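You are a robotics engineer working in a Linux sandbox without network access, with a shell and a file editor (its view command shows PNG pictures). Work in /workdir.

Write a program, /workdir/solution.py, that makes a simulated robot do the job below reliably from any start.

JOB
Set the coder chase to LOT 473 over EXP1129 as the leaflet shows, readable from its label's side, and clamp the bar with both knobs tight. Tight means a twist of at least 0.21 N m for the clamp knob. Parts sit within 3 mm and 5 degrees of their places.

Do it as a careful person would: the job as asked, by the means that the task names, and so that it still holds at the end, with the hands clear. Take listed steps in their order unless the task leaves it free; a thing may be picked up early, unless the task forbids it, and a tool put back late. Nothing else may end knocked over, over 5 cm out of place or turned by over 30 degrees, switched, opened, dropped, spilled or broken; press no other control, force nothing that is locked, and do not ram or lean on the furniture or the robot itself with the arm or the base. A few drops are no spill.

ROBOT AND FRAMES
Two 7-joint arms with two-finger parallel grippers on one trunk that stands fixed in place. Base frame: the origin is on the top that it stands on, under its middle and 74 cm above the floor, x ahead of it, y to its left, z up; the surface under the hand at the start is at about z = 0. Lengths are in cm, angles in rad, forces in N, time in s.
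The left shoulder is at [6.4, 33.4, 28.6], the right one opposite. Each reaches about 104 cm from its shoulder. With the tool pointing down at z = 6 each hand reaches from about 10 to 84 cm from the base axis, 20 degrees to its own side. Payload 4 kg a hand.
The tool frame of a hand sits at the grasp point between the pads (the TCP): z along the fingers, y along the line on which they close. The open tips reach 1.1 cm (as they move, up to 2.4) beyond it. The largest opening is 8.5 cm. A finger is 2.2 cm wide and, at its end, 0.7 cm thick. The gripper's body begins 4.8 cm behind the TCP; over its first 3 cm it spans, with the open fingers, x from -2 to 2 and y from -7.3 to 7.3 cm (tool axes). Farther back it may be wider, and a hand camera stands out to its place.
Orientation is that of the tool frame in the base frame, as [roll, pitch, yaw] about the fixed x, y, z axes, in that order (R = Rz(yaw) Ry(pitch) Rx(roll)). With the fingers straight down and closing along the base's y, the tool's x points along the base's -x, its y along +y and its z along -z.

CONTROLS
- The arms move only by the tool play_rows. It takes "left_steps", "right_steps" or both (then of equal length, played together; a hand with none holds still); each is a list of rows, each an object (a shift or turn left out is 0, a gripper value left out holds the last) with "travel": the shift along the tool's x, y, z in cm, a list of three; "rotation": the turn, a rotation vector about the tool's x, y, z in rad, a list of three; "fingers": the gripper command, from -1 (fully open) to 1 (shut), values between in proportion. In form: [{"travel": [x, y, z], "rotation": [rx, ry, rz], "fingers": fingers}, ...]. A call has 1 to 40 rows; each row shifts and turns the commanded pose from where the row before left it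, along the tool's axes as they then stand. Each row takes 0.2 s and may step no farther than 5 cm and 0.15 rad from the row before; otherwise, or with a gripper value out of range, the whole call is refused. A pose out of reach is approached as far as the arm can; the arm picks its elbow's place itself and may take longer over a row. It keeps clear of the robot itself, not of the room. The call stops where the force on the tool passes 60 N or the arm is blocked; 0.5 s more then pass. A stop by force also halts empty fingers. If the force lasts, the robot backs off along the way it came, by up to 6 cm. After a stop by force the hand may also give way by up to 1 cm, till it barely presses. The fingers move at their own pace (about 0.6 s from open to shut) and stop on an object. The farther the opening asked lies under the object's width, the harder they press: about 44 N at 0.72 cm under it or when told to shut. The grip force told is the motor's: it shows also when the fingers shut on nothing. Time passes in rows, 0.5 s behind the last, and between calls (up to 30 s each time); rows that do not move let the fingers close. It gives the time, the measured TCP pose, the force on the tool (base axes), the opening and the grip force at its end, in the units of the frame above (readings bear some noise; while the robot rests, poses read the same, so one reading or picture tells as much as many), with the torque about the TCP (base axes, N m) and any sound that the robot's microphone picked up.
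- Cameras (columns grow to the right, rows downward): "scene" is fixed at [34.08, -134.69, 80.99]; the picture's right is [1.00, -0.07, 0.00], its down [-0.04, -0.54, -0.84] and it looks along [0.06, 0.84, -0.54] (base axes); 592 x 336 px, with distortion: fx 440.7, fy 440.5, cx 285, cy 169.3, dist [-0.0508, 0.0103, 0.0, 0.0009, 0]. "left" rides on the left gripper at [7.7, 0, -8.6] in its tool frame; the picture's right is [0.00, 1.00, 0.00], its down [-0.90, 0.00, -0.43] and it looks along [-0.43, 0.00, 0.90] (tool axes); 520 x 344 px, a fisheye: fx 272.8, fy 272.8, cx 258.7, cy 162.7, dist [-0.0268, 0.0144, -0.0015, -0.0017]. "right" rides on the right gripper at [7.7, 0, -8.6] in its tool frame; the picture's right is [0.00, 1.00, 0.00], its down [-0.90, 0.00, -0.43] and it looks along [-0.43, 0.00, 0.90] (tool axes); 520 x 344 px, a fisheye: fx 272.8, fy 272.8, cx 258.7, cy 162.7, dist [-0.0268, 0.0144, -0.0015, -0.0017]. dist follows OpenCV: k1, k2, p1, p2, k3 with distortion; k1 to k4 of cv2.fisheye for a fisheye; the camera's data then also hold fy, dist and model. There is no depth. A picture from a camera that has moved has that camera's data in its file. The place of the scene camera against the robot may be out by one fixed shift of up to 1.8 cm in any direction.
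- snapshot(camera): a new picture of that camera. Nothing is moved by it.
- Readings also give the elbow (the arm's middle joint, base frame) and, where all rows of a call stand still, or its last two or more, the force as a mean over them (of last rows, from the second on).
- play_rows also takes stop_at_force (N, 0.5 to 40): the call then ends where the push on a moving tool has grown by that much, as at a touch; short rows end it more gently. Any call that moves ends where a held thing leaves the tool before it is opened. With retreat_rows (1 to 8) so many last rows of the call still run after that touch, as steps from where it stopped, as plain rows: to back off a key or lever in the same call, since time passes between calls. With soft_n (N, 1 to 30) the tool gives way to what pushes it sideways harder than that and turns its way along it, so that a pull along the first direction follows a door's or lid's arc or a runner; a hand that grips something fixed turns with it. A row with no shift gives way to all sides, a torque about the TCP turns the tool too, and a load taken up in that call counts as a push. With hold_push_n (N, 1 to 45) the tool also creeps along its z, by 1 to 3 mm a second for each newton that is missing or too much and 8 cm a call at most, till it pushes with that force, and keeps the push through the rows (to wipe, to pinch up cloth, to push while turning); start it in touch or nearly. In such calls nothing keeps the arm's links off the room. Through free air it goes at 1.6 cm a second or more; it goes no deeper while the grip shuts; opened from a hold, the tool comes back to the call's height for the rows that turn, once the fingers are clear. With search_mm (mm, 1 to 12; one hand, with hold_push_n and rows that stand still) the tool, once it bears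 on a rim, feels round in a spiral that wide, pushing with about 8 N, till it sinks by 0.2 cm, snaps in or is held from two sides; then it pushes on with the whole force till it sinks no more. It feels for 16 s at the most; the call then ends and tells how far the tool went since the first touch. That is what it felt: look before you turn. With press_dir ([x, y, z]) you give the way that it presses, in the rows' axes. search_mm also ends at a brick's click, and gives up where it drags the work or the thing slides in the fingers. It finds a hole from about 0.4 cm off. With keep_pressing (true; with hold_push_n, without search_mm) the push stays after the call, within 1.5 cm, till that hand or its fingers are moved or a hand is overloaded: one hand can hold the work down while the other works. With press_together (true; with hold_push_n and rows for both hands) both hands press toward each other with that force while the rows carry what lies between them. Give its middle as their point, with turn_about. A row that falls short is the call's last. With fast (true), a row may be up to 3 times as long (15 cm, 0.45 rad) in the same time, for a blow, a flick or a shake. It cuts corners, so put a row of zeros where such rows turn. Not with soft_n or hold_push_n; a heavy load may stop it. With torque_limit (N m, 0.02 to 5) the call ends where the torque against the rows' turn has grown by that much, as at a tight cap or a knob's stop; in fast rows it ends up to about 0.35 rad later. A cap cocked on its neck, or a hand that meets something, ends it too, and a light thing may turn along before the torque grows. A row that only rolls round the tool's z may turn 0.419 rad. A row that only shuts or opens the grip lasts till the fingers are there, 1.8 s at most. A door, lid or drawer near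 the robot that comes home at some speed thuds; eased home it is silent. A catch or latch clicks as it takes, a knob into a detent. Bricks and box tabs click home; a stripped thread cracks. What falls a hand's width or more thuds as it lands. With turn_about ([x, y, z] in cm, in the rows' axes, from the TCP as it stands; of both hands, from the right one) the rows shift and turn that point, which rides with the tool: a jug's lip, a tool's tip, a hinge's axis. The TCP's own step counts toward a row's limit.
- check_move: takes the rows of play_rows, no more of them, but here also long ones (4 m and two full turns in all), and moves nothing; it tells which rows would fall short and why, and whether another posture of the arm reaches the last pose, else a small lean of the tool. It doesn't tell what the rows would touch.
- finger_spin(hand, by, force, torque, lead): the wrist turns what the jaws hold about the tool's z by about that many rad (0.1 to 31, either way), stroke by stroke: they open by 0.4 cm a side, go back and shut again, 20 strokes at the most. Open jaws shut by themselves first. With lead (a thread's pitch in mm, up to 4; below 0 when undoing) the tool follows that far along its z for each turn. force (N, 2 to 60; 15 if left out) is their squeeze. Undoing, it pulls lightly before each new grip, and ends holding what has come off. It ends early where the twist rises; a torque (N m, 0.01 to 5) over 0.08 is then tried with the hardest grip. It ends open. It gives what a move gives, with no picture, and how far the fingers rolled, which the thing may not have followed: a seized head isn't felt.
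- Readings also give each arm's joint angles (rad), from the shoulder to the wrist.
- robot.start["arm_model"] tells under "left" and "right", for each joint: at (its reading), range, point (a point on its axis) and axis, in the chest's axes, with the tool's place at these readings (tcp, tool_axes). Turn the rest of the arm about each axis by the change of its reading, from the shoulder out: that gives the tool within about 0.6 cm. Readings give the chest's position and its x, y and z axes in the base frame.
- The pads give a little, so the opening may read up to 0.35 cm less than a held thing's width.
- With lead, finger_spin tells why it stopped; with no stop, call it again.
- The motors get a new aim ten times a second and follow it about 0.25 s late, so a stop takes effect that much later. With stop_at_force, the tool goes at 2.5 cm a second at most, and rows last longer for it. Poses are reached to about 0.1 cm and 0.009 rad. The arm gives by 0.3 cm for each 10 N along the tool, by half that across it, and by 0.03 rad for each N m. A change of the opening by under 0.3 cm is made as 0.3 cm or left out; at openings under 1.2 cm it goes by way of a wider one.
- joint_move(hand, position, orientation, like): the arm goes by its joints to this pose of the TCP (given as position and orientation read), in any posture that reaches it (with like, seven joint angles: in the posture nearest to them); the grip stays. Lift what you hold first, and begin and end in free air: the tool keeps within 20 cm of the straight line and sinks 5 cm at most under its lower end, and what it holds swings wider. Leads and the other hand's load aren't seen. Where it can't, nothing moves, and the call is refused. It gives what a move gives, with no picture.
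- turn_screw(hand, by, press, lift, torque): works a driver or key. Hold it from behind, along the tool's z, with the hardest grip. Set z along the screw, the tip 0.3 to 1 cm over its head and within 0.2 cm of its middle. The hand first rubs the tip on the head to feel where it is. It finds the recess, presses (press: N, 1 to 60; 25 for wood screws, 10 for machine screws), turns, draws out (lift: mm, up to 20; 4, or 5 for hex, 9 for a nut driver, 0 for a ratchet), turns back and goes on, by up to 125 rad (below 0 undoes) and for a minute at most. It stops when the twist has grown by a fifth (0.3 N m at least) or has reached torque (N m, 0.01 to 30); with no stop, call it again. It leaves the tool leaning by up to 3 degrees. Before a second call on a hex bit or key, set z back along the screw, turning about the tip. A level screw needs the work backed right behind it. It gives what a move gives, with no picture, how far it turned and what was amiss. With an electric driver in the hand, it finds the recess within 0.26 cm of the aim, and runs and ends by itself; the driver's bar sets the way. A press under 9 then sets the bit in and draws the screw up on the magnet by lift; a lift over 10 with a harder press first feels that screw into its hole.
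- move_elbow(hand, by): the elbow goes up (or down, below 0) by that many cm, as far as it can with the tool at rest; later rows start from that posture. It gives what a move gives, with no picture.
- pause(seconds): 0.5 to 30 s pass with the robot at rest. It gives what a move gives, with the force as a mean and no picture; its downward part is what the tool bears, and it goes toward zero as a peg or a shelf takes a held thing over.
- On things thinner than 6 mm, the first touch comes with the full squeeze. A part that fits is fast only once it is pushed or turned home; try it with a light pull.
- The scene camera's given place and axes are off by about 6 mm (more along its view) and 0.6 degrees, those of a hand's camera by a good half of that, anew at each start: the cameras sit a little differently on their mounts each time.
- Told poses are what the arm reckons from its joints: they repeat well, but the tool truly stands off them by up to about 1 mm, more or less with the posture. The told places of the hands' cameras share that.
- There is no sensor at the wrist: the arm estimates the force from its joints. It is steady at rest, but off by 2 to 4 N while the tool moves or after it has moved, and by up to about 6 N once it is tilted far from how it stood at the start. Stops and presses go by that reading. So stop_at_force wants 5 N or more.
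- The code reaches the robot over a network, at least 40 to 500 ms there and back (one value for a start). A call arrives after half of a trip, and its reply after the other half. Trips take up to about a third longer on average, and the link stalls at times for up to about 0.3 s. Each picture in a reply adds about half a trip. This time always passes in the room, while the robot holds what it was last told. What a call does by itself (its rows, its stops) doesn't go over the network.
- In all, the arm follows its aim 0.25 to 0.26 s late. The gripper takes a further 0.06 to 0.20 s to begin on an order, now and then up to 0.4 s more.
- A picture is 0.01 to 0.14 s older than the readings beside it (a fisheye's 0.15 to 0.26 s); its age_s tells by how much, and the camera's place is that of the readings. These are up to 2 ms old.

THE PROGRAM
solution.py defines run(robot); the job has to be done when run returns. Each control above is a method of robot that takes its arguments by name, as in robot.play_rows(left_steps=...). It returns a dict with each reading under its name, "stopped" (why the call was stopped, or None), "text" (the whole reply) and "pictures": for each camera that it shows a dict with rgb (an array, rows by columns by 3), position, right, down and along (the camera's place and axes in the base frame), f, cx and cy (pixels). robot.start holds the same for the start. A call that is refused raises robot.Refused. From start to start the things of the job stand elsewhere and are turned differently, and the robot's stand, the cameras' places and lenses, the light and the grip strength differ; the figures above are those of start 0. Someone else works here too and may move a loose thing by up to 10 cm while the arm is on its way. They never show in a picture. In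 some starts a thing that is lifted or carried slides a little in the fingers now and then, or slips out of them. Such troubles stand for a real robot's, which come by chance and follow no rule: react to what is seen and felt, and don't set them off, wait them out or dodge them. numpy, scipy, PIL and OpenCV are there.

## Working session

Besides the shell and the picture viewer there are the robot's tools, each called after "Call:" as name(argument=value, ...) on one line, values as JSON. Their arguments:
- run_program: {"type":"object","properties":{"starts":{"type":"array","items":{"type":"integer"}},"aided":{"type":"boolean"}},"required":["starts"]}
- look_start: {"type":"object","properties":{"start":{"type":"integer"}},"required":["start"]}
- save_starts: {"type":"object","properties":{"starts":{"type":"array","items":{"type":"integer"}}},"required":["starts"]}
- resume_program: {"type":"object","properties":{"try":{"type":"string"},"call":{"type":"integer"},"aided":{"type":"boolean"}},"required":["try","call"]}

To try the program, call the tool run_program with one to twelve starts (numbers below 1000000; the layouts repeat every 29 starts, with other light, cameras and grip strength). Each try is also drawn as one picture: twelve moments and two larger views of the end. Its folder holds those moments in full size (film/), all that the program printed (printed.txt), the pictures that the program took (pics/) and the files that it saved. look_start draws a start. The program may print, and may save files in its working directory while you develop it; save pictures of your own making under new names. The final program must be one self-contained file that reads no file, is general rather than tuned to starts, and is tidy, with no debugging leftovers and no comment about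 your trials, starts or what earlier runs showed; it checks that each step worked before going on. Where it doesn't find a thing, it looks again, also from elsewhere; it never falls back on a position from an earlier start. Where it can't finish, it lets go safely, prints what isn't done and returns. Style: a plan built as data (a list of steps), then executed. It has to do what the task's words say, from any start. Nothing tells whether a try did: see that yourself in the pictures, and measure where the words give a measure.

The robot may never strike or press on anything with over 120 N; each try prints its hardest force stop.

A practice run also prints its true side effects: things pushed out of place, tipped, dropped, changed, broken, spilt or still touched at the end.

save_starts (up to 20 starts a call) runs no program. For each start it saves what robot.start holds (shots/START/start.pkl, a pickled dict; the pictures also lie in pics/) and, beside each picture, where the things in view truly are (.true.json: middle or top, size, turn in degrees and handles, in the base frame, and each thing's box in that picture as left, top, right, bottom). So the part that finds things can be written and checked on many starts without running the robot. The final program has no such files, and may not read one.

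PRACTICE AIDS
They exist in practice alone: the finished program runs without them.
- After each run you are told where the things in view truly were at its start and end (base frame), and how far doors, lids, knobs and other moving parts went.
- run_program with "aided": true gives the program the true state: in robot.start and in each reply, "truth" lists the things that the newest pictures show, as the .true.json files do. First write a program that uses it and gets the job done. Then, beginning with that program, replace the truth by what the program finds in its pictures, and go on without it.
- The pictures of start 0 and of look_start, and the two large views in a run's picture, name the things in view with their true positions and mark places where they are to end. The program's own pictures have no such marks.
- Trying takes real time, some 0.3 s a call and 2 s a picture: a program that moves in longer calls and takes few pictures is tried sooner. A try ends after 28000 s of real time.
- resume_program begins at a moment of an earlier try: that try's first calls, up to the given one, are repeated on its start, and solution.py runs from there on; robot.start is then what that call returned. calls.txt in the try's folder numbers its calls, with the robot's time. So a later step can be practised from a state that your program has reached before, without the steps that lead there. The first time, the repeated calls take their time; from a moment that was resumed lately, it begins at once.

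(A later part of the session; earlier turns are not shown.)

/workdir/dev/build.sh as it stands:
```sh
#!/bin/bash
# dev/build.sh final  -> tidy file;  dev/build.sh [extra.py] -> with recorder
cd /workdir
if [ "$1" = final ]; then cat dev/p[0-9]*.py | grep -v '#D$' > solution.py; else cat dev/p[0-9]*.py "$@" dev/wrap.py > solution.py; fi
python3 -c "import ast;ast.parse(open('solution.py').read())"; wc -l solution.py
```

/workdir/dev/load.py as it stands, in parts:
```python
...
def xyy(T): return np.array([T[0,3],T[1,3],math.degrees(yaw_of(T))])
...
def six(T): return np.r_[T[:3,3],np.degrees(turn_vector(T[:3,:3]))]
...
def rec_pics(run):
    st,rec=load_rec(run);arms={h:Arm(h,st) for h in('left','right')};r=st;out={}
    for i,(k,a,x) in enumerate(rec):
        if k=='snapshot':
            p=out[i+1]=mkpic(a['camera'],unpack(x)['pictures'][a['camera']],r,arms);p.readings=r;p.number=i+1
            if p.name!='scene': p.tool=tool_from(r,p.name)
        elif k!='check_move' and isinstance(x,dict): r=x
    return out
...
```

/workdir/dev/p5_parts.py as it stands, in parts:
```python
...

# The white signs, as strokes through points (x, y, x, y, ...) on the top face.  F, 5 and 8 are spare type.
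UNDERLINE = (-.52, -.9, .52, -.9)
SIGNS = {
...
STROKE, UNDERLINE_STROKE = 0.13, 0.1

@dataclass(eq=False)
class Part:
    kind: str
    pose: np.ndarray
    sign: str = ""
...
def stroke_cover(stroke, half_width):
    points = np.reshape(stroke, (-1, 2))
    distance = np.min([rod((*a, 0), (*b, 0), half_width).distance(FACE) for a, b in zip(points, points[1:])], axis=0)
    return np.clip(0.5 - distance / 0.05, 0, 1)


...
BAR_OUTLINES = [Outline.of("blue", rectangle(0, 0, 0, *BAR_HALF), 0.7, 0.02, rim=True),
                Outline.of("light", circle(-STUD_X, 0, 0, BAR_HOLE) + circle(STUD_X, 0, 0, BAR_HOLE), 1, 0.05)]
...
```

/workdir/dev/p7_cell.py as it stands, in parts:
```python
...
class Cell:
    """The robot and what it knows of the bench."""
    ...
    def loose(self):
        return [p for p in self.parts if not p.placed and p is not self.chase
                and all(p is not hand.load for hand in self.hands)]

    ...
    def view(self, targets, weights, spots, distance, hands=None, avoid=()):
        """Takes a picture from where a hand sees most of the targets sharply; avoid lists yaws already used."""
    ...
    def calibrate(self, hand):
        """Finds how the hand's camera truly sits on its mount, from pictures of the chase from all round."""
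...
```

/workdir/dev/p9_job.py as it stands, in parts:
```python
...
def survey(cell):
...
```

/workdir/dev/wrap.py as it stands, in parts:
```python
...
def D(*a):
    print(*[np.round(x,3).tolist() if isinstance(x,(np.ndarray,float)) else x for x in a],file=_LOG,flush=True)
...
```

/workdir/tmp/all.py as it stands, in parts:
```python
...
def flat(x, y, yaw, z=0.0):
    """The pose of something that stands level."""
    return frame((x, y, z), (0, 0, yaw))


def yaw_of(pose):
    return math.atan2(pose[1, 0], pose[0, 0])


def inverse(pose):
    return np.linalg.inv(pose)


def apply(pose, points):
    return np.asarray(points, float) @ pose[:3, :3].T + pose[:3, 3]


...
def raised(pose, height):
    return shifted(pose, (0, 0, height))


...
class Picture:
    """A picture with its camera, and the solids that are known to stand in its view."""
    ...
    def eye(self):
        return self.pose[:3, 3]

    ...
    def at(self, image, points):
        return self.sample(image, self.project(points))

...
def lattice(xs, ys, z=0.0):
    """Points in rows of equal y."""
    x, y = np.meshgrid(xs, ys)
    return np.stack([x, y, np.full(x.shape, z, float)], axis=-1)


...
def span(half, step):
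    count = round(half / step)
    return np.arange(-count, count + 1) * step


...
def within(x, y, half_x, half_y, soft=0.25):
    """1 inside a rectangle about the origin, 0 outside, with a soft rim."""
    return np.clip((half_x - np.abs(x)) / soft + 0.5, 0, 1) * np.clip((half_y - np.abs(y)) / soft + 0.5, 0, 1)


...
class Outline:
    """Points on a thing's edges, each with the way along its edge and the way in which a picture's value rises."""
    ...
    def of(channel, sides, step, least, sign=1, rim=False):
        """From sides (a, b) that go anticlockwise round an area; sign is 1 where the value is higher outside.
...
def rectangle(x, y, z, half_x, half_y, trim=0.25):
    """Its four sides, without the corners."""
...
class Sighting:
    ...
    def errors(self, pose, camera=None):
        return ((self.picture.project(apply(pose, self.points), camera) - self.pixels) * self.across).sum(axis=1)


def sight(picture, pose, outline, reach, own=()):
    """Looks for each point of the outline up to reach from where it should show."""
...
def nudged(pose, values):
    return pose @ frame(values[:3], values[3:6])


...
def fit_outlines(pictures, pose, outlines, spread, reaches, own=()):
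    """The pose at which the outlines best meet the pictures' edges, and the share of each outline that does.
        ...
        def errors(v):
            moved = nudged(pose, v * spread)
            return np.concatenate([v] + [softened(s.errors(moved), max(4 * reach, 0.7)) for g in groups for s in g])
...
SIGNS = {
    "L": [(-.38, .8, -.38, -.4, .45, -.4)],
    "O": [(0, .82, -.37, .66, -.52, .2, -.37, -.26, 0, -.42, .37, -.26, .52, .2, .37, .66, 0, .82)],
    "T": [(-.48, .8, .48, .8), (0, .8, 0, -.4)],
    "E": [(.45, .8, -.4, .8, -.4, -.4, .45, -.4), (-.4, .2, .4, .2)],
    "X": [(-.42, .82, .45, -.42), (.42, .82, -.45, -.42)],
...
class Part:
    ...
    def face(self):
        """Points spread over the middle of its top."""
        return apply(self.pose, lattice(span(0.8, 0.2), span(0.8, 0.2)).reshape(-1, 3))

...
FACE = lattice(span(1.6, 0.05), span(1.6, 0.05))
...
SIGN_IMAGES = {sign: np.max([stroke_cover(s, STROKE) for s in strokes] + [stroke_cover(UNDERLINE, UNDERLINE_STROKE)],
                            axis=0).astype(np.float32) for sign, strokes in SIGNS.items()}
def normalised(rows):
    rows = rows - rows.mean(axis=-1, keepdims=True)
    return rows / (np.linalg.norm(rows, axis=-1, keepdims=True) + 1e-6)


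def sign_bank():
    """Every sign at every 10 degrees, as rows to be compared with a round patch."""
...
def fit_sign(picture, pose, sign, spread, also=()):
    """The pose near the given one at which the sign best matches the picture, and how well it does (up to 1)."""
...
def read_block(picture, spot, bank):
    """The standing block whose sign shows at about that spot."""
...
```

```bash
cd /workdir; cat runs/010_start20/log.txt | grep -v snap | cut -c1-220
```

```text
===== find the parts 0.0
chase [35.5, -26.5, 2.7, -44.0] 109.736 [np.float64(0.0), np.float64(0.04875776728400875)]
new type spare [16.831, -12.19, 3.8, -41.693] 0.913 5.538
new type 7 [60.097, -36.032, 3.8, -160.682] 0.956 5.255
new type spare [18.702, -5.344, 3.8, -40.243] 0.926 5.015
new type 9 [64.804, -26.94, 3.8, -50.748] 0.939 4.981
new type spare [52.148, -38.539, 3.8, -39.975] 0.935 6.261
new type 2 [16.868, -20.657, 3.8, -109.515] 0.965 6.178
new type 1 [52.197, -25.308, 3.8, 62.415] 0.956 7.411
new type T [29.333, -39.956, 3.8, 172.013] 0.96 6.895
new knob  [35.55, -46.54, 1.9, 0.0] 0.0 5.752
new type P [64.168, -50.662, 3.8, 99.039] 0.93 5.926
new type L [64.517, -38.753, 3.8, 149.803] 0.946 6.011
new type E [38.544, -61.689, 3.8, -19.853] 0.903 6.461
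new type O [40.153, -2.778, 3.8, 39.984] 0.913 6.425
new type 3 [21.221, 4.358, 3.8, 60.047] 0.891 8.568
new type 4 [40.166, -9.651, 3.8, 69.895] 0.865 6.168
new type 1 [29.551, 1.07, 3.8, -29.812] 0.929 8.251
new knob  [32.9, -3.31, 1.9, 0.0] 0.0 7.371
new type X [25.043, -30.283, 3.8, 71.751] 0.96 9.329
bar [38.0, -16.0, 1.0, 136.0] 107.911 Counter()
===== set L in the upper line 65.7
# 49 move_elbow {'hand': 'right', 'by': 15} None 91.0
mount right [-0.051, 0.226, 0.492, 0.314, -0.1, 0.358] [35.67, -26.541, 2.744, 0.055, -0.003, -45.241] 0.902
take right L [0.11, 0.526, 0.0, 0.0, 0.0, -0.664] [64.157, -39.153, 3.8, 149.14] 0.924 2.8 4.8 [0.25, 0.0, 1.199, 180.0, 0.0, 0.0]
# 56 play_rows {'stop_at_force': 8.0} None 99.9
feel [0.053, -0.014, 0.059, 0.091, 0.115, -0.059] [0.7, 1.6, 0.4]
gripped 2.84 40.7 [0.047, -0.023, 0.029, 0.091, -0.0, -0.059]
load [0.064, -0.016, 0.003, 0.028, -0.165, -0.187] 0.809
load [0.051, -0.065, -0.0, 0.0, -0.0, -0.227] 0.869
chase [-0.006, 0.017, 0.007, -0.001, -0.008, 0.013] [1.0, 1.0, 1.0] 0.0
entry [-0.071, 0.083, -0.046, 0.156, 0.297, 0.205]
# 66 play_rows {'stop_at_force': 8.0} stopped in row 5 (right hand): the force on the tool changed by as much as was asked; the commanded pose now lies on the row's line, as far along as the tool got 114.8
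feel [0.106, 0.033, -0.126, -0.255, -0.219, 0.205] [0.3, 1.1, 1.5]
seated [-0.004, 0.0, 0.105, 0.0, -0.0, 0.065] 0.939
===== set O in the upper line 117.5
take right O [0.062, -0.128, 0.0, 0.0, 0.0, 6.392] [40.282, -2.837, 3.8, 46.376] 0.947 2.8 4.8 [0.25, 0.0, 1.199, 180.0, 0.0, 0.0]
# 76 play_rows {'stop_at_force': 8.0} None 127.3
feel [0.035, 0.029, 0.049, -0.091, 0.114, 0.139] [-0.6, 0.0, 1.6]
gripped 2.81 40.9 [0.028, 0.05, -0.001, 0.321, 0.286, -0.321]
load [0.003, -0.033, 0.019, 0.019, 2.155, 0.037] 0.841
load [-0.011, -0.091, 0.0, 0.0, 0.0, -0.182] 0.898
chase [0.014, -0.011, 0.007, -0.003, -0.01, 0.066] [0.993, 0.974, 0.967] 0.0
entry [0.017, 0.049, 0.008, 0.045, -0.114, 0.112]
# 86 play_rows {'stop_at_force': 8.0} None 137.8
feel [0.017, 0.049, -0.042, -0.08, 0.402, -0.003] [-0.6, 1.4, 0.9]
seated [-0.0, -0.015, 0.116, -0.0, 0.0, 0.134] 0.932
===== set T in the upper line 140.7
# 93 move_elbow {'hand': 'right', 'by': 15} None 152.0
take right T [0.293, 0.008, 0.0, 0.0, 0.0, 0.014] [29.346, -39.682, 3.8, 177.753] 0.938 2.8 4.8 [0.25, 0.0, 1.199, 180.0, 0.0, 0.0]
# 97 play_rows {'stop_at_force': 8.0} None 157.0
feel [0.094, -0.061, -0.021, -0.092, 0.114, 0.423] [2.3, 1.8, 1.0]
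gripped 2.84 40.3 [0.084, -0.061, -0.011, -0.092, 0.114, 0.423]
load [-0.141, -0.041, -0.012, 0.083, 3.048, 0.083] 0.793
load [-0.103, -0.085, 0.0, 0.0, -0.0, 0.107] 0.846
chase [0.014, 0.015, -0.006, -0.005, -0.002, -0.022] [0.971, 1.0, 0.933] 0.0
entry [0.033, -0.014, 0.053, 0.05, -0.002, -0.199]
# 107 play_rows {'stop_at_force': 8.0} stopped in row 3 (right hand): the force on the tool changed by as much as was asked; the commanded pose now lies on the row's line, as far along as the tool got 170.9
feel [-0.051, 0.041, -2.077, 0.05, -0.001, 0.317] [0.8, 1.7, 0.8]
load [-0.033, -0.004, -0.004, 0.039, 0.522, -0.002] 0.869
load [-0.029, -0.021, 0.0, 0.0, 0.0, -0.037] 0.875
chase [-0.03, -0.017, -0.013, -0.006, 0.004, -0.012] [0.978, 1.0, 0.967] 0.0
entry [-0.051, 0.075, 0.039, -0.059, 0.003, -0.174]
# 113 play_rows {'stop_at_force': 8.0} stopped in row 3 (right hand): the force on the tool changed by as much as was asked; the commanded pose now lies on the row's line, as far along as the tool got 175.3
feel [0.104, -0.04, -2.141, -0.059, 0.003, 0.342] [2.2, 0.9, 1.5]
load [-0.008, 0.0, -0.009, -0.004, 0.222, 0.03] 0.876
load [-0.005, -0.006, 0.0, 0.0, 0.0, 0.037] 0.875
chase [0.021, -0.0, -0.009, -0.0, -0.001, 0.055] [0.971, 1.0, 0.967] 0.0
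entry [-0.011, 0.001, 0.04, 0.056, 0.001, -0.157]
# 119 play_rows {'stop_at_force': 8.0} stopped in row 3 (right hand): the force on the tool changed by as much as was asked; the commanded pose now lies on the row's line, as far along as the tool got 179.8
feel [-0.047, -0.036, -2.14, 0.171, 0.002, 0.359] [1.7, 0.6, 1.9]
TROUBLE T does not go into its pocket
real 188 cpu 21
```

```bash
cd /workdir; find / -name "*.ttf" -o -name "*.otf" 2>/dev/null | head; grep snap runs/010_start20/log.txt | tr '\n' ' '; python3 - <<'E'
exec(open('/workdir/dev/load.py').read())
P=rec_pics('010_start20');k=sorted(P)
sel=[P[i] for i in k if 90<i<112][:4]
ims=[cv2.resize(p.rgb[...,::-1].astype(np.uint8),None,fx=1.8,fy=1.8,interpolation=cv2.INTER_CUBIC) for p in sel]
cv2.imwrite('tmp/a.png',np.vstack([np.hstack(ims[:2]),np.hstack(ims[2:])]))
E
```

```text
# 5 snap scene # 6 snap left # 9 snap left # 12 snap left # 13 snap right # 16 snap right # 19 snap right # 24 snap right # 27 snap right # 32 snap left # 37 snap right # 40 snap right # 43 snap right # 46 snap right # 50 snap right # 53 snap right # 58 snap right # 63 snap right # 70 snap right # 73 snap right # 78 snap right # 83 snap right # 90 snap right # 94 snap right # 99 snap right # 104 snap right # 110 snap right # 116 snap right 
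```

View /workdir/tmp/a.png

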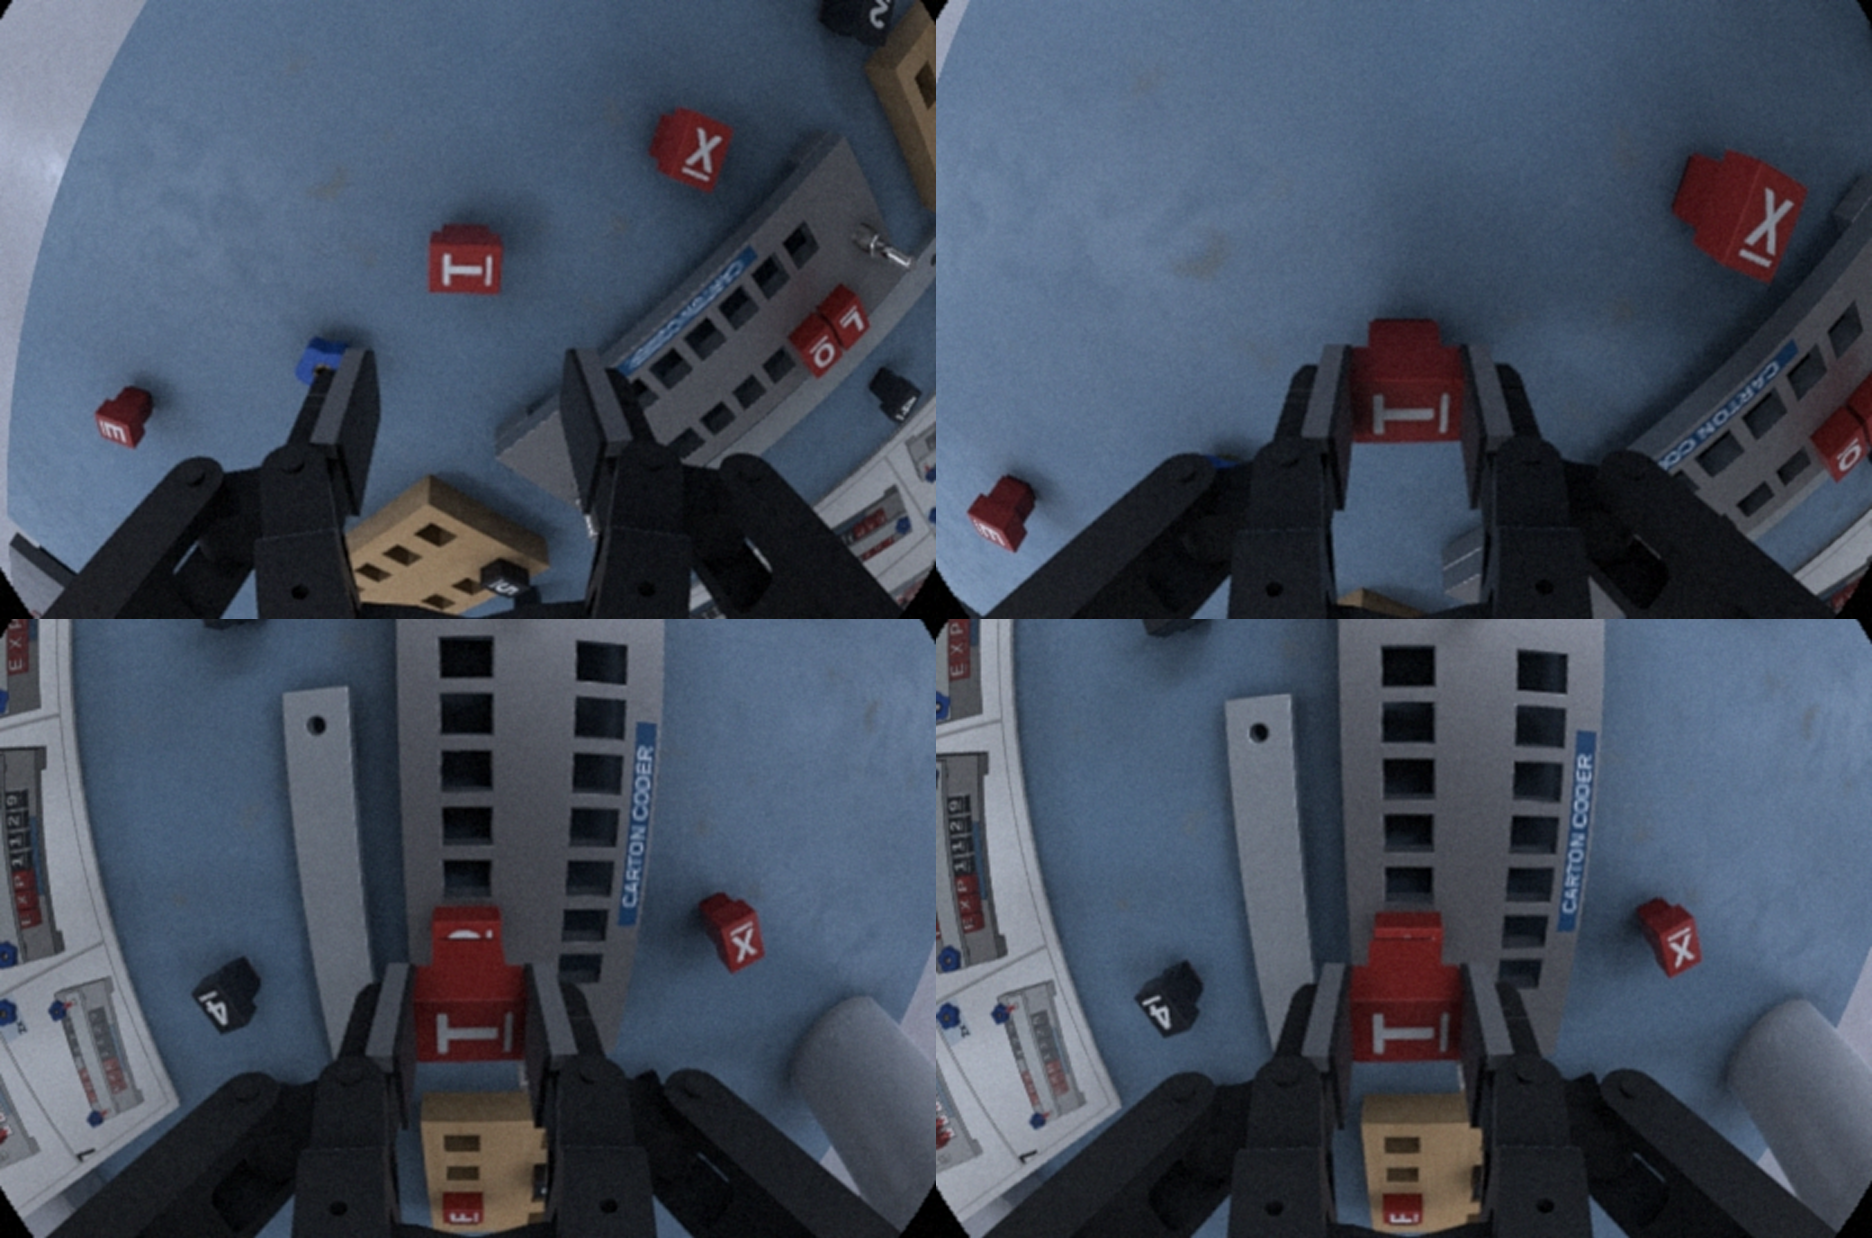

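```bash
cd /workdir; cat > dev/ex5.py <<'E'
def run(robot):
    cell=Cell(robot);survey(cell)
    hand=cell.hands[1];cell.calibrate(hand);out=[]
    for part in list(cell.loose()):
        used=[]
        for k in range(3):
            try:
                f=part.face();d=22 if part.kind!='bar' else 26
                p=cell.view(f,np.ones(len(f)),part.pose[None,:3,3],19.5 if part.kind!='bar' else 26,[hand],used);used.append(yaw_of(p.tool))
                out.append((part.kind,part.sign,part.pose,p.told,p.pose))
            except Trouble as e: D(part.sign,e)
    pickle.dump(out,open('close.pkl','wb'))
E
dev/build.sh dev/ex5.py
```

```text
1585 solution.py
```

Call:
run_program(starts=[20,3])

```text
start 20: the program ran to its end; ended at 457 s after 260 calls; force stops 0; side effects: none; picture: runs/011_start20/film.png
truly, at the start (base frame, cm): coder chase middle [35.7, -26.5, 3.4], turned -45.0 degrees; letter l type block middle [64.1, -39.1, 1.9], turned 148.0 degrees; letter o type block middle [40.3, -2.8, 1.9], turned 43.0 degrees; letter t type block middle [29.4, -39.8, 1.9], turned 175.0 degrees; four type block middle [40.3, -9.8, 1.9], turned 68.0 degrees; seven type block middle [59.5, -36.0, 1.9], turned -161.0 degrees; three type block middle [21.0, 4.4, 1.9], turned 58.0 degrees; letter e type block middle [38.7, -61.5, 1.9], turned -15.0 degrees; letter x type block middle [24.8, -30.4, 1.9], turned 73.0 degrees; letter p type block middle [63.6, -50.8, 1.9], turned 96.0 degrees; one type block middle [29.6, 1.1, 1.9], turned -28.0 degrees; one type block middle [51.8, -25.4, 1.9], turned 65.0 degrees; two type block middle [17.2, -20.7, 1.9], turned -109.0 degrees; nine type block middle [64.3, -27.0, 1.9], turned -56.0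 degrees; clamp bar middle [37.8, -16.0, 0.5], turned 135.0 degrees; clamp knob middle [33.4, -3.4, 1.0], turned -85.0 degrees
truly, at the end (base frame, cm): coder chase middle [35.7, -26.5, 3.4], turned -45.0 degrees; letter l type block middle [64.1, -39.1, 1.9], turned 148.0 degrees; letter o type block middle [40.3, -2.8, 1.9], turned 43.0 degrees; letter t type block middle [29.4, -39.8, 1.9], turned 175.0 degrees; four type block middle [40.3, -9.8, 1.9], turned 68.0 degrees; seven type block middle [59.5, -36.0, 1.9], turned -161.0 degrees; three type block middle [21.0, 4.4, 1.9], turned 58.0 degrees; letter e type block middle [38.7, -61.5, 1.9], turned -15.0 degrees; letter x type block middle [24.8, -30.4, 1.9], turned 73.0 degrees; letter p type block middle [63.6, -50.8, 1.9], turned 96.0 degrees; one type block middle [29.6, 1.1, 1.9], turned -28.0 degrees; one type block middle [51.8, -25.4, 1.9], turned 65.0 degrees; two type block middle [17.2, -20.7, 1.9], turned -109.0 degrees; nine type block middle [64.3, -27.0, 1.9], turned -56.0 degrees; clamp bar middle [37.8, -16.0, 0.5], turned 135.0 degrees; clamp knob middle [33.4, -3.4, 1.0], turned -85.0 degrees

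start 3: the program ran to its end; ended at 479 s after 239 calls; force stops 0; side effects: none; picture: runs/011_start3/film.png
truly, at the start (base frame, cm): coder chase middle [35.7, -26.5, 3.4], turned -45.0 degrees; letter l type block middle [66.5, -45.2, 1.9], turned -151.0 degrees; letter o type block middle [33.5, -2.2, 1.9], turned -105.0 degrees; letter t type block middle [24.8, -42.5, 1.9], turned 47.0 degrees; four type block middle [18.7, -25.3, 1.9], turned -152.0 degrees; seven type block middle [34.4, -52.9, 1.9], turned -31.0 degrees; three type block middle [27.0, -2.6, 1.9], turned 11.0 degrees; letter e type block middle [70.7, -39.1, 1.9], turned 98.0 degrees; letter x type block middle [24.2, 1.7, 1.9], turned 87.0 degrees; letter p type block middle [55.4, -56.2, 1.9], turned -119.0 degrees; one type block middle [35.8, 7.4, 1.9], turned 164.0 degrees; one type block middle [33.8, -45.5, 1.9], turned -143.0 degrees; two type block middle [15.2, 4.7, 1.9], turned 54.0 degrees; nine type block middle [59.2, -37.3, 1.9], turned -115.0 degrees; clamp bar middle [50.3, -23.7, 0.5], turned 121.0 degrees; clamp knob middle [40.2, -11.2, 1.0], turned 94.0 degrees
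truly, at the end (base frame, cm): coder chase middle [35.7, -26.5, 3.4], turned -45.0 degrees; letter l type block middle [66.5, -45.2, 1.9], turned -151.0 degrees; letter o type block middle [33.5, -2.2, 1.9], turned -105.0 degrees; letter t type block middle [24.8, -42.5, 1.9], turned 47.0 degrees; four type block middle [18.7, -25.3, 1.9], turned -152.0 degrees; seven type block middle [34.4, -52.9, 1.9], turned -31.0 degrees; three type block middle [27.0, -2.6, 1.9], turned 11.0 degrees; letter e type block middle [70.7, -39.1, 1.9], turned 98.0 degrees; letter x type block middle [24.2, 1.7, 1.9], turned 87.0 degrees; letter p type block middle [55.4, -56.2, 1.9], turned -119.0 degrees; one type block middle [35.8, 7.4, 1.9], turned 164.0 degrees; one type block middle [33.8, -45.5, 1.9], turned -143.0 degrees; two type block middle [15.2, 4.7, 1.9], turned 54.0 degrees; nine type block middle [59.2, -37.3, 1.9], turned -115.0 degrees; clamp bar middle [50.3, -23.7, 0.5], turned 121.0 degrees; clamp knob middle [40.2, -11.2, 1.0], turned 94.0 degrees
```

```bash
cd /workdir; cat > tmp/g1.py <<'E'
exec(open('/workdir/dev/load.py').read())
BIG=lattice(span(2.2,.025),span(2.2,.025));rows=[];data={}
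for run in('011_start20','011_start3'):
    P=rec_pics(run);C=pickle.load(open(f'runs/{run}/close.pkl','rb'));groups={}
    for kind,sign,pose,told,cam in C:
        p=[q for q in P.values() if np.allclose(q.told,told)][-1];p.pose=cam;groups.setdefault((kind,sign,tuple(pose[:2,3])),(pose,[]))[1].append(p)
    for (kind,sign,_),(pose,Q) in groups.items():
        if kind!='type': data.setdefault(kind,[]).append((pose,Q));continue
        bank=globals().get('bank') or sign_bank()
        ks=[read_block(p,pose[:3,3],bank) for p in Q];k=max(ks,key=lambda k:k.match)
        poses=[fit_sign(p,k.pose,k.sign,(.3,.3,0,0,0,.1))[0] for p in Q]
        ims=[p.at(p.rgb,apply(T,BIG)) for p,T in zip(Q,poses)]
        data.setdefault(k.sign,[]).append((poses,Q))
        print(k.sign,[six(inverse(poses[0])@T)[[0,1,5]].round(2).tolist() for T in poses[1:]],end=' ')
        rows.append(np.vstack([im[::-1,:,::-1] for im in ims]+[ims[0]*0]*(3-len(ims))))
pickle.dump({k:[(a,[dict(vars(p),blockers=[]) for p in Q]) for a,Q in v] for k,v in data.items()},open('tmp/close.pkl','wb'))
rows+=[rows[0]*0]*(32-len(rows))
im=np.vstack([np.hstack(rows[:16]),np.hstack(rows[16:32])]);cv2.imwrite('tmp/a.png',cv2.resize(im,None,fx=.68,fy=.68,interpolation=cv2.INTER_AREA).astype(np.uint8))
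E
python3 tmp/g1.py
```

```text
8 [[0.09, -0.02, -1.01], [0.15, 0.11, -1.1]] 7 [[0.01, 0.03, -0.13], [0.04, 0.04, 0.29]] F [[0.13, -0.07, 0.25], [0.19, 0.12, 0.13]] 9 [[0.02, -0.0, 0.2], [0.01, -0.05, -0.3]] 5 [[-0.04, -0.16, 0.56], [0.01, -0.17, 0.86]] X [[-0.04, -0.0, -0.52], [-0.02, -0.03, -0.41]] 2 [[-0.02, 0.14, -0.24], [0.03, 0.12, -0.25]] 1 [[0.0, -0.03, 0.1], [-0.0, -0.03, 0.29]] T [[0.0, 0.04, -0.0], [0.04, 0.02, -0.25]] P [[-0.0, -0.0, 0.62], [0.04, 0.02, 0.33]] L [[-0.04, -0.02, -0.61], [-0.03, -0.03, -0.12]] E [[0.01, -0.05, 0.26], [-0.0, -0.03, 0.41]] O [[0.01, 0.03, 0.05], [0.01, 0.04, 0.24]] 3 [[0.02, 0.0, 0.21], [-0.03, 0.01, -0.21]] 1 [[-0.0, 0.02, -0.1], [0.01, 0.01, -0.27]] 4 [[-0.01, -0.03, -0.1], [-0.01, -0.01, -0.38]] 4 [[0.05, -0.03, -0.2], [0.0, -0.02, -0.42]] 8 [[-0.0, -0.13, -0.02], [-0.04, -0.1, 0.64]] F [[0.15, -0.21, 0.03], [0.29, 0.01, -0.45]] 9 [[-0.01, -0.02, 0.2], [-0.01, -0.01, 0.19]] 1 [[0.02, -0.02, -0.15], [0.03, 0.01, 0.15]] 5 [[-0.22, -0.16, -0.51], [-0.08, 0.02, -0.8]] T [[-0.01, -0.01, 0.08], [-0.03, -0.03, 0.1]] L [[0.03, -0.03, -0.04], [-0.0, -0.03, -0.0]] E [[-0.01, 0.05, -0.13], [-0.03, 0.01, -0.22]] 7 [[-0.04, 0.03, 0.28], [-0.0, 0.02, 0.08]] P [[0.02, -0.01, -0.1], [0.02, 0.0, -0.05]] 2 [[-0.03, 0.01, 0.07], [-0.01, 0.0, -0.01]] X [[-0.02, -0.04, -0.05], [-0.01, -0.07, 0.11]] 1 [[-0.01, -0.01, 0.09], [-0.01, -0.04, -0.45]] 3 [[0.03, -0.04, -0.02], [0.04, -0.04, 0.02]] O [[0.01, -0.0, 0.18], [0.01, -0.02, 0.18]] 
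```

View /workdir/tmp/a.png

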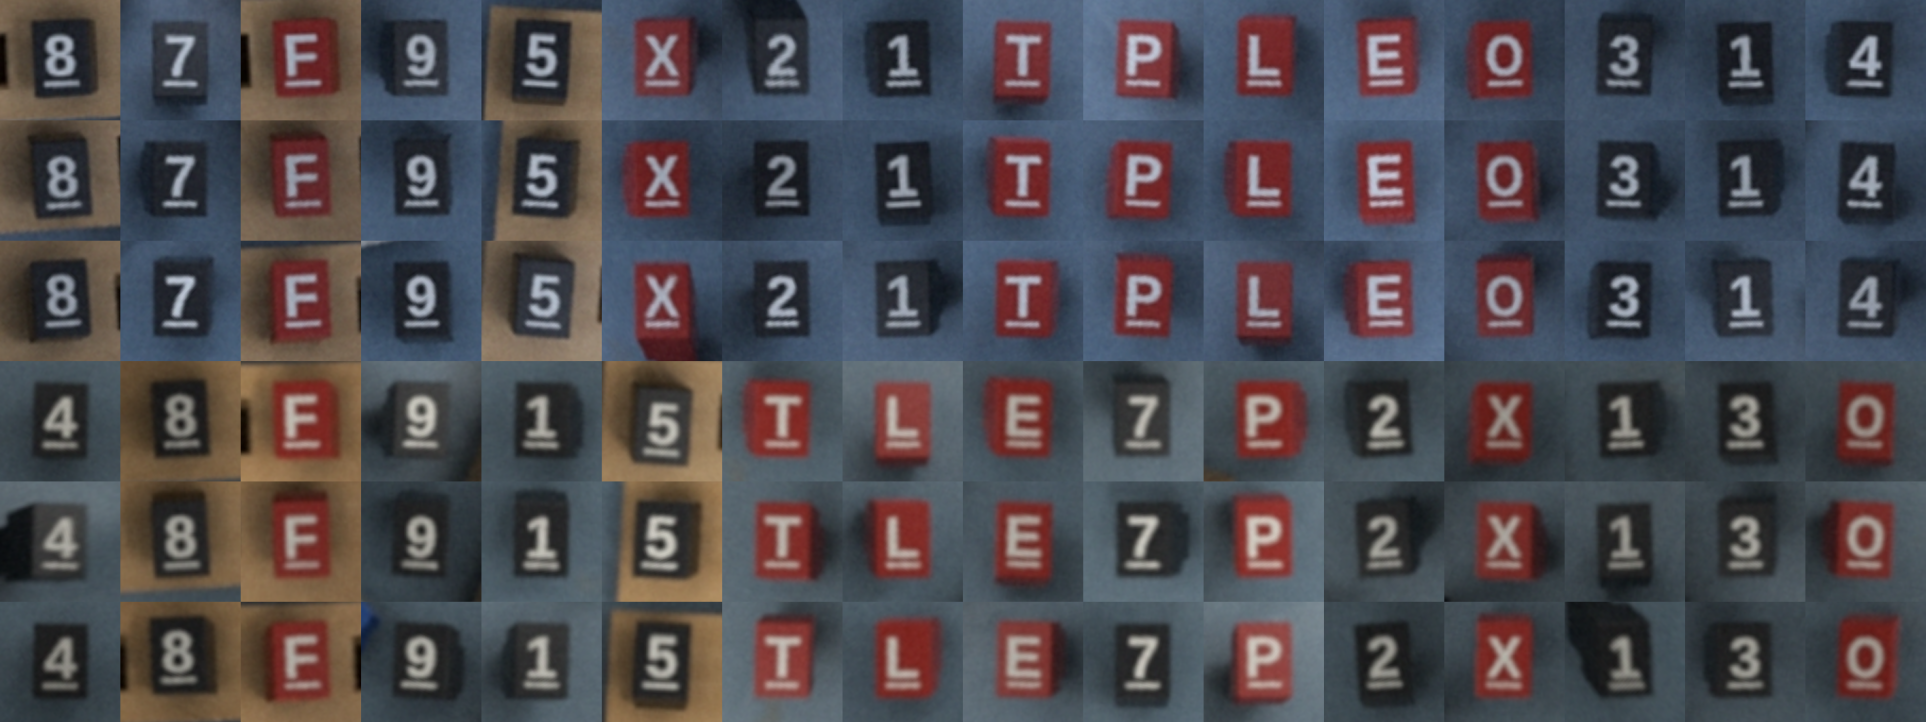

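```bash
cd /workdir; cat > tmp/g2.py <<'E'
exec(open('/workdir/dev/load.py').read())
raw=pickle.load(open('tmp/close.pkl','rb'))
def mk(d): p=Picture.__new__(Picture);vars(p).update(d);return p
data={k:[(T,mk(d)) for a,Q in v for T,d in zip(a,Q)] for k,v in raw.items() if len(k)==1}
used=within(FACE[...,0],FACE[...,1],.85,1.2)>.5
XY=FACE[...,:2]
def cover(st,w):
    P=np.reshape(st,(-1,2));a,b=P[:-1,None,None],P[1:,None,None];v=b-a
    t=np.clip(((XY-a)*v).sum(-1)/np.maximum((v*v).sum(-1),1e-9),0,1);d=np.linalg.norm(XY-a-t[...,None]*v,axis=-1).min(0)-w
    return np.clip(.5-d/.05,0,1)
from scipy.ndimage import gaussian_filter as gf
def image(strokes,U,w): return np.max([cover(s,w) for s in strokes]+[cover((-U[0],U[1],U[0],U[1]),U[2])],axis=0)
S={k:[np.array(s,float) for s in v] for k,v in SIGNS.items()};U=np.array([.52,-.9,.1]);W=.13
for it in range(5):
    Us=[];Ws=[];sg=[];ms=[]
    for k in S:
        SIGN_IMAGES[k]=image(S[k],U,W).astype(np.float32);new=[]
        for T,p in data[k]:
            if k in 'F58' and it==0: T=raised(T,0.2)
            T,m=fit_sign(p,T,k,(.3,.3,0,0,0,.2));new.append((T,p));ms.append(m)
        data[k]=new
        mean=np.mean([normalised(p.at(p.rgb[...,1].copy(),apply(T,FACE))[used]) for T,p in new],axis=0);mean=normalised(mean)
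        n=[len(s) for s in S[k]];x0=np.concatenate(S[k])
        def f(x):
            st=np.split(x[:-4],np.cumsum(n)[:-1])
            return np.r_[normalised(gf(image(st,(x[-4],U[1],x[-3]),x[-2]),x[-1])[used])-mean,.05*(x[:-4]-x0),(0.02 if it<3 else 30)*(x[-4:-1]-(U[0],U[2],W))]
        x=least_squares(f,np.r_[x0,U[0],U[2],W,1.6],diff_step=None,max_nfev=15,x_scale=.1).x
        S[k]=np.split(x[:-4],np.cumsum(n)[:-1]);Us.append(x[-4:-2]);Ws.append(x[-2]);sg.append(x[-1])
    U[[0,2]]=np.median(Us,0);W=np.median(Ws);print(it,U.round(3).tolist(),round(W,3),np.round(np.median(sg),2),np.round(np.percentile(ms,[0,10,50]),3).tolist())
# anchor: rims
off=[]
for k in S:
    if k in 'F58': continue
    O=[Outline.of('blue' if k.isalpha() else 'light',rectangle(0,0,0,1,1.4,.35),.2,.04,rim=True)];A=[];B=[]
    for T,p in data[k]:
        g=sight(p,T,O[0],.2)
        if not len(g.points): continue
        e=g.errors(T);J=np.array([(g.errors(nudged(T,1e-3*np.eye(6)[i]))-e)/1e-3 for i in(0,1,5)]).T
        isx=np.abs(np.abs(g.points[:,0])-1)<1e-6
        A.append(np.c_[J,J[:,0]*np.sign(g.points[:,0])*isx,J[:,1]*np.sign(g.points[:,1])*~isx]);B.append(-e)
    x=least_squares(lambda v:np.vstack(A)@v-np.concatenate(B),np.zeros(5),loss='soft_l1',f_scale=.3).x;off.append(x)
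    print(k,x.round(3).tolist(),end='; ')
dy=np.median(off,0)[1];print('\nmedian',np.median(off,0).round(3).tolist())
pickle.dump((S,U,W,dy,off),open('tmp/signs.pkl','wb'))
cv2.imwrite('tmp/a.png',np.vstack([np.hstack([cv2.resize(f(k)[::-1],(130,130)) for k in S]) for f in (lambda k:255*image(S[k],U,W),lambda k:1.5*np.mean([p.at(p.rgb[...,1].copy(),apply(T,FACE)) for T,p in data[k]],axis=0))]).clip(0,255).astype(np.uint8))
E
python3 tmp/g2.py
```

```text
0 [0.55, -0.9, 0.092] 0.146 1.72 [0.678, 0.919, 0.937]
1 [0.547, -0.9, 0.095] 0.148 1.59 [0.728, 0.963, 0.976]
2 [0.547, -0.9, 0.096] 0.148 1.56 [0.725, 0.969, 0.981]
3 [0.547, -0.9, 0.097] 0.148 1.59 [0.722, 0.972, 0.983]
4 [0.547, -0.9, 0.097] 0.148 1.58 [0.719, 0.973, 0.984]
L [0.015, 0.017, -0.003, -0.012, -0.035]; O [-0.003, 0.02, -0.006, -0.015, -0.037]; T [0.003, 0.018, -0.011, -0.03, -0.042]; E [0.035, 0.031, -0.002, -0.017, -0.041]; X [0.006, 0.015, -0.008, -0.01, -0.044]; P [0.018, 0.029, -0.019, -0.017, -0.04]; 1 [0.009, 0.021, 0.008, -0.033, -0.054]; 2 [-0.033, 0.038, 0.024, -0.018, -0.043]; 3 [-0.017, 0.039, 0.002, -0.036, -0.054]; 4 [0.004, 0.011, -0.014, -0.03, -0.043]; 7 [-0.015, 0.031, 0.002, -0.017, -0.043]; 9 [-0.013, 0.034, 0.001, -0.02, -0.039]; 
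median [0.003, 0.025, -0.002, -0.018, -0.043]
```

View /workdir/tmp/a.png

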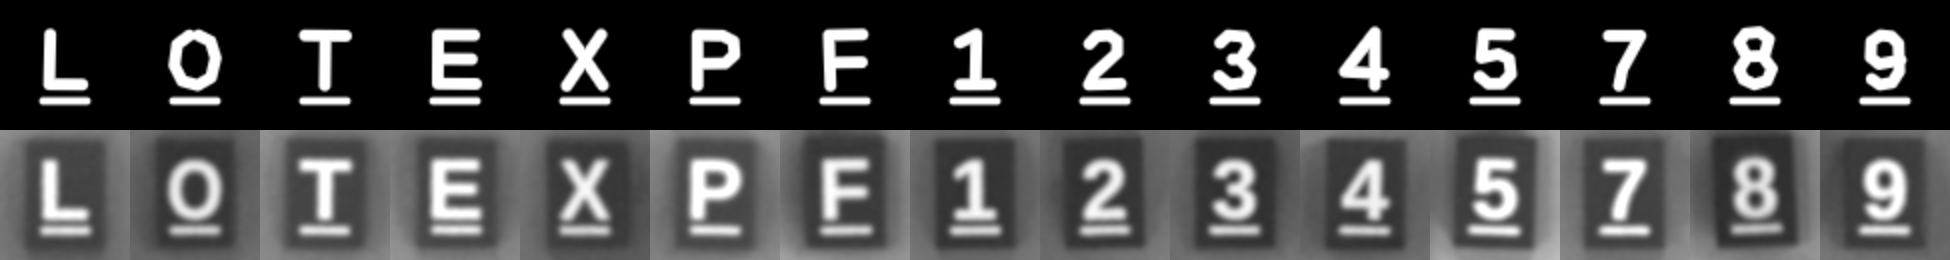

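```bash
cd /workdir; cat >> tmp/g2.py <<'E'
for (k,x) in zip([k for k in S if k not in 'F58'],off):
    data[k]=[(T@flat(x[0],x[1],x[2]),p) for T,p in data[k]]
for k in 'F58':
    for g in (data[k][:3],data[k][3:]):
        A=np.vstack([np.c_[np.eye(2),-((T[:2,3]-p.eye[:2])/(T[2,3]-p.eye[2]))] for T,p in g]);b=np.concatenate([T[:2,3] for T,p in g]);print(k,'z',round(4+np.linalg.lstsq(A,b,rcond=None)[0][2],2),end=' ')
U[1]-=dy
for it in range(6):
  for k in S:
    if it and k in 'F58':
        SIGN_IMAGES[k]=image(S[k],U,W).astype(np.float32);data[k]=[(fit_sign(p,T,k,(.3,.3,0,0,0,.2))[0],p) for T,p in data[k]]
    if it and k not in 'F58': continue
    mean=normalised(np.mean([normalised(p.at(p.rgb[...,1].copy(),apply(T,FACE))[used]) for T,p in data[k]],axis=0))
    n=[len(s) for s in S[k]];x0=np.concatenate(S[k])
    def f(x):
        return np.r_[normalised(gf(image(np.split(x[:-1],np.cumsum(n)[:-1]),U,W),x[-1])[used])-mean,.03*(x[:-1]-x0)]
    x=least_squares(f,np.r_[x0,1.6],max_nfev=25,x_scale=.1).x;S[k]=np.split(x[:-1],np.cumsum(n)[:-1])
import textwrap
num=lambda v:str(int(round(v*100)))
out='UNDERLINE = (%s)\nSIGNS = {\n'%', '.join(map(num,(-U[0],U[1],U[0],U[1])))
for k in S: out+=textwrap.fill('"%s": [%s],'%(k,', '.join('('+', '.join(map(num,s))+')' for s in S[k])),118,initial_indent='    ',subsequent_indent='           ')+'\n'
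out+='}\nSTROKE, UNDERLINE_STROKE = %.3f, %.3f\n'%(W,U[2]);print('\n'+out)
p='/workdir/dev/p5_parts.py';s=open(p).read();a=s.index('UNDERLINE = (');b=s.index('\n\n@dataclass(eq=False)\nclass Part')
s=s[:a]+out+s[b:];s=s.replace("np.reshape(stroke, (-1, 2))\n","np.reshape(stroke, (-1, 2)) / 100\n").replace("on the top face.  F, 5","on the top face, in 0.1 mm.  F, 5")
open(p,'w').write(s)
E
cp dev/p5_parts.py tmp/p5_old.py; python3 tmp/g2.py | tail -22; cat > tmp/g3.py <<'E'
exec(open('/workdir/dev/load.py').read())
raw=pickle.load(open('tmp/close.pkl','rb'))
def mk(d): p=Picture.__new__(Picture);vars(p).update(d);return p
ims=[]
for pose,Q in raw['knob']:
    for d in Q:
        p=mk(d);G=apply(pose,lattice(span(2.6,.025),-span(2.6,.025)));ims.append(p.at(p.rgb,G)[...,::-1])
ims+=[ims[0]*0]*(12-len(ims))
B=[]
for pose,Q in raw['bar']:
    for d in Q[:2]:
        p=mk(d);T,met=fit_outlines([p],pose,BAR_OUTLINES,(1,1,0,0,0,.1),(1,.5,.25));print(xyy(T),met);G=apply(T,lattice(span(13,.0207)[:1254],-span(2,.0207)));B.append(p.at(p.rgb,G)[...,::-1])
cv2.imwrite('tmp/a.png',(1.4*np.vstack([np.hstack(ims[:6]),np.hstack(ims[6:12])]+B)).clip(0,255).astype(np.uint8))
E
python3 tmp/g3.py
```

```text
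F z 4.21 F z 4.3 5 z 4.15 5 z 4.35 8 z 4.21 8 z 4.09 
UNDERLINE = (-55, -92, 55, -92)
SIGNS = {
    "L": [(-39, 75, -41, -50, 42, -50)],
    "O": [(-15, 72, -44, 48, -51, -2, -32, -42, 7, -53, 41, -33, 52, 16, 39, 57, 9, 72)],
    "T": [(-51, 71, 51, 71), (0, 71, 0, -53)],
    "E": [(44, 71, -46, 72, -47, -50, 49, -50), (-40, 12, 38, 11)],
    "X": [(-42, 74, 45, -52), (40, 74, -46, -54)],
    "P": [(-44, -54, -47, 71, 18, 70, 44, 56, 45, 20, 20, 1, -40, 0)],
    "F": [(44, 74, -40, 72, -37, -54), (-36, 4, 42, 4)],
    "1": [(-38, 54, 3, 74, 0, -40), (-38, -51, 38, -51)],
    "2": [(-34, 49, -20, 67, 9, 71, 34, 59, 35, 26, -23, -25, -38, -52, 41, -51)],
    "3": [(-35, 51, -16, 70, 23, 67, 37, 45, 17, 11, -4, 10, 15, 11, 41, -20, 27, -48, -13, -52, -38, -31)],
    "4": [(25, -52, 23, 81, -51, -19, 46, -23)],
    "5": [(35, 73, -29, 74, -34, 15, 12, 25, 36, 11, 40, -28, 17, -50, -16, -50, -37, -32)],
    "7": [(-39, 70, 41, 70, -5, -12, -14, -54)],
    "8": [(-21, 19, -39, 57, -23, 78, 10, 82, 35, 65, 24, 22, -19, 21, -40, -13, -28, -37, 0, -50, 30, -40, 43, -10,
           19, 22)],
    "9": [(41, 10, -14, -1, -34, 16, -33, 55, -9, 71, 19, 68, 35, 48, 37, -21, 18, -48, -12, -52, -32, -39)],
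}
STROKE, UNDERLINE_STROKE = 0.148, 0.097

[ 37.74 -16.04 134.69] [np.float64(0.9), np.float64(0.34375)]
[ 37.75 -16.06 134.74] [np.float64(1.0), np.float64(0.34375)]
[ 50.38 -23.72 121.69] [np.float64(0.975609756097561), np.float64(0.5)]
[ 50.22 -23.92 121.38] [np.float64(0.9024390243902439), np.float64(0.4375)]
```

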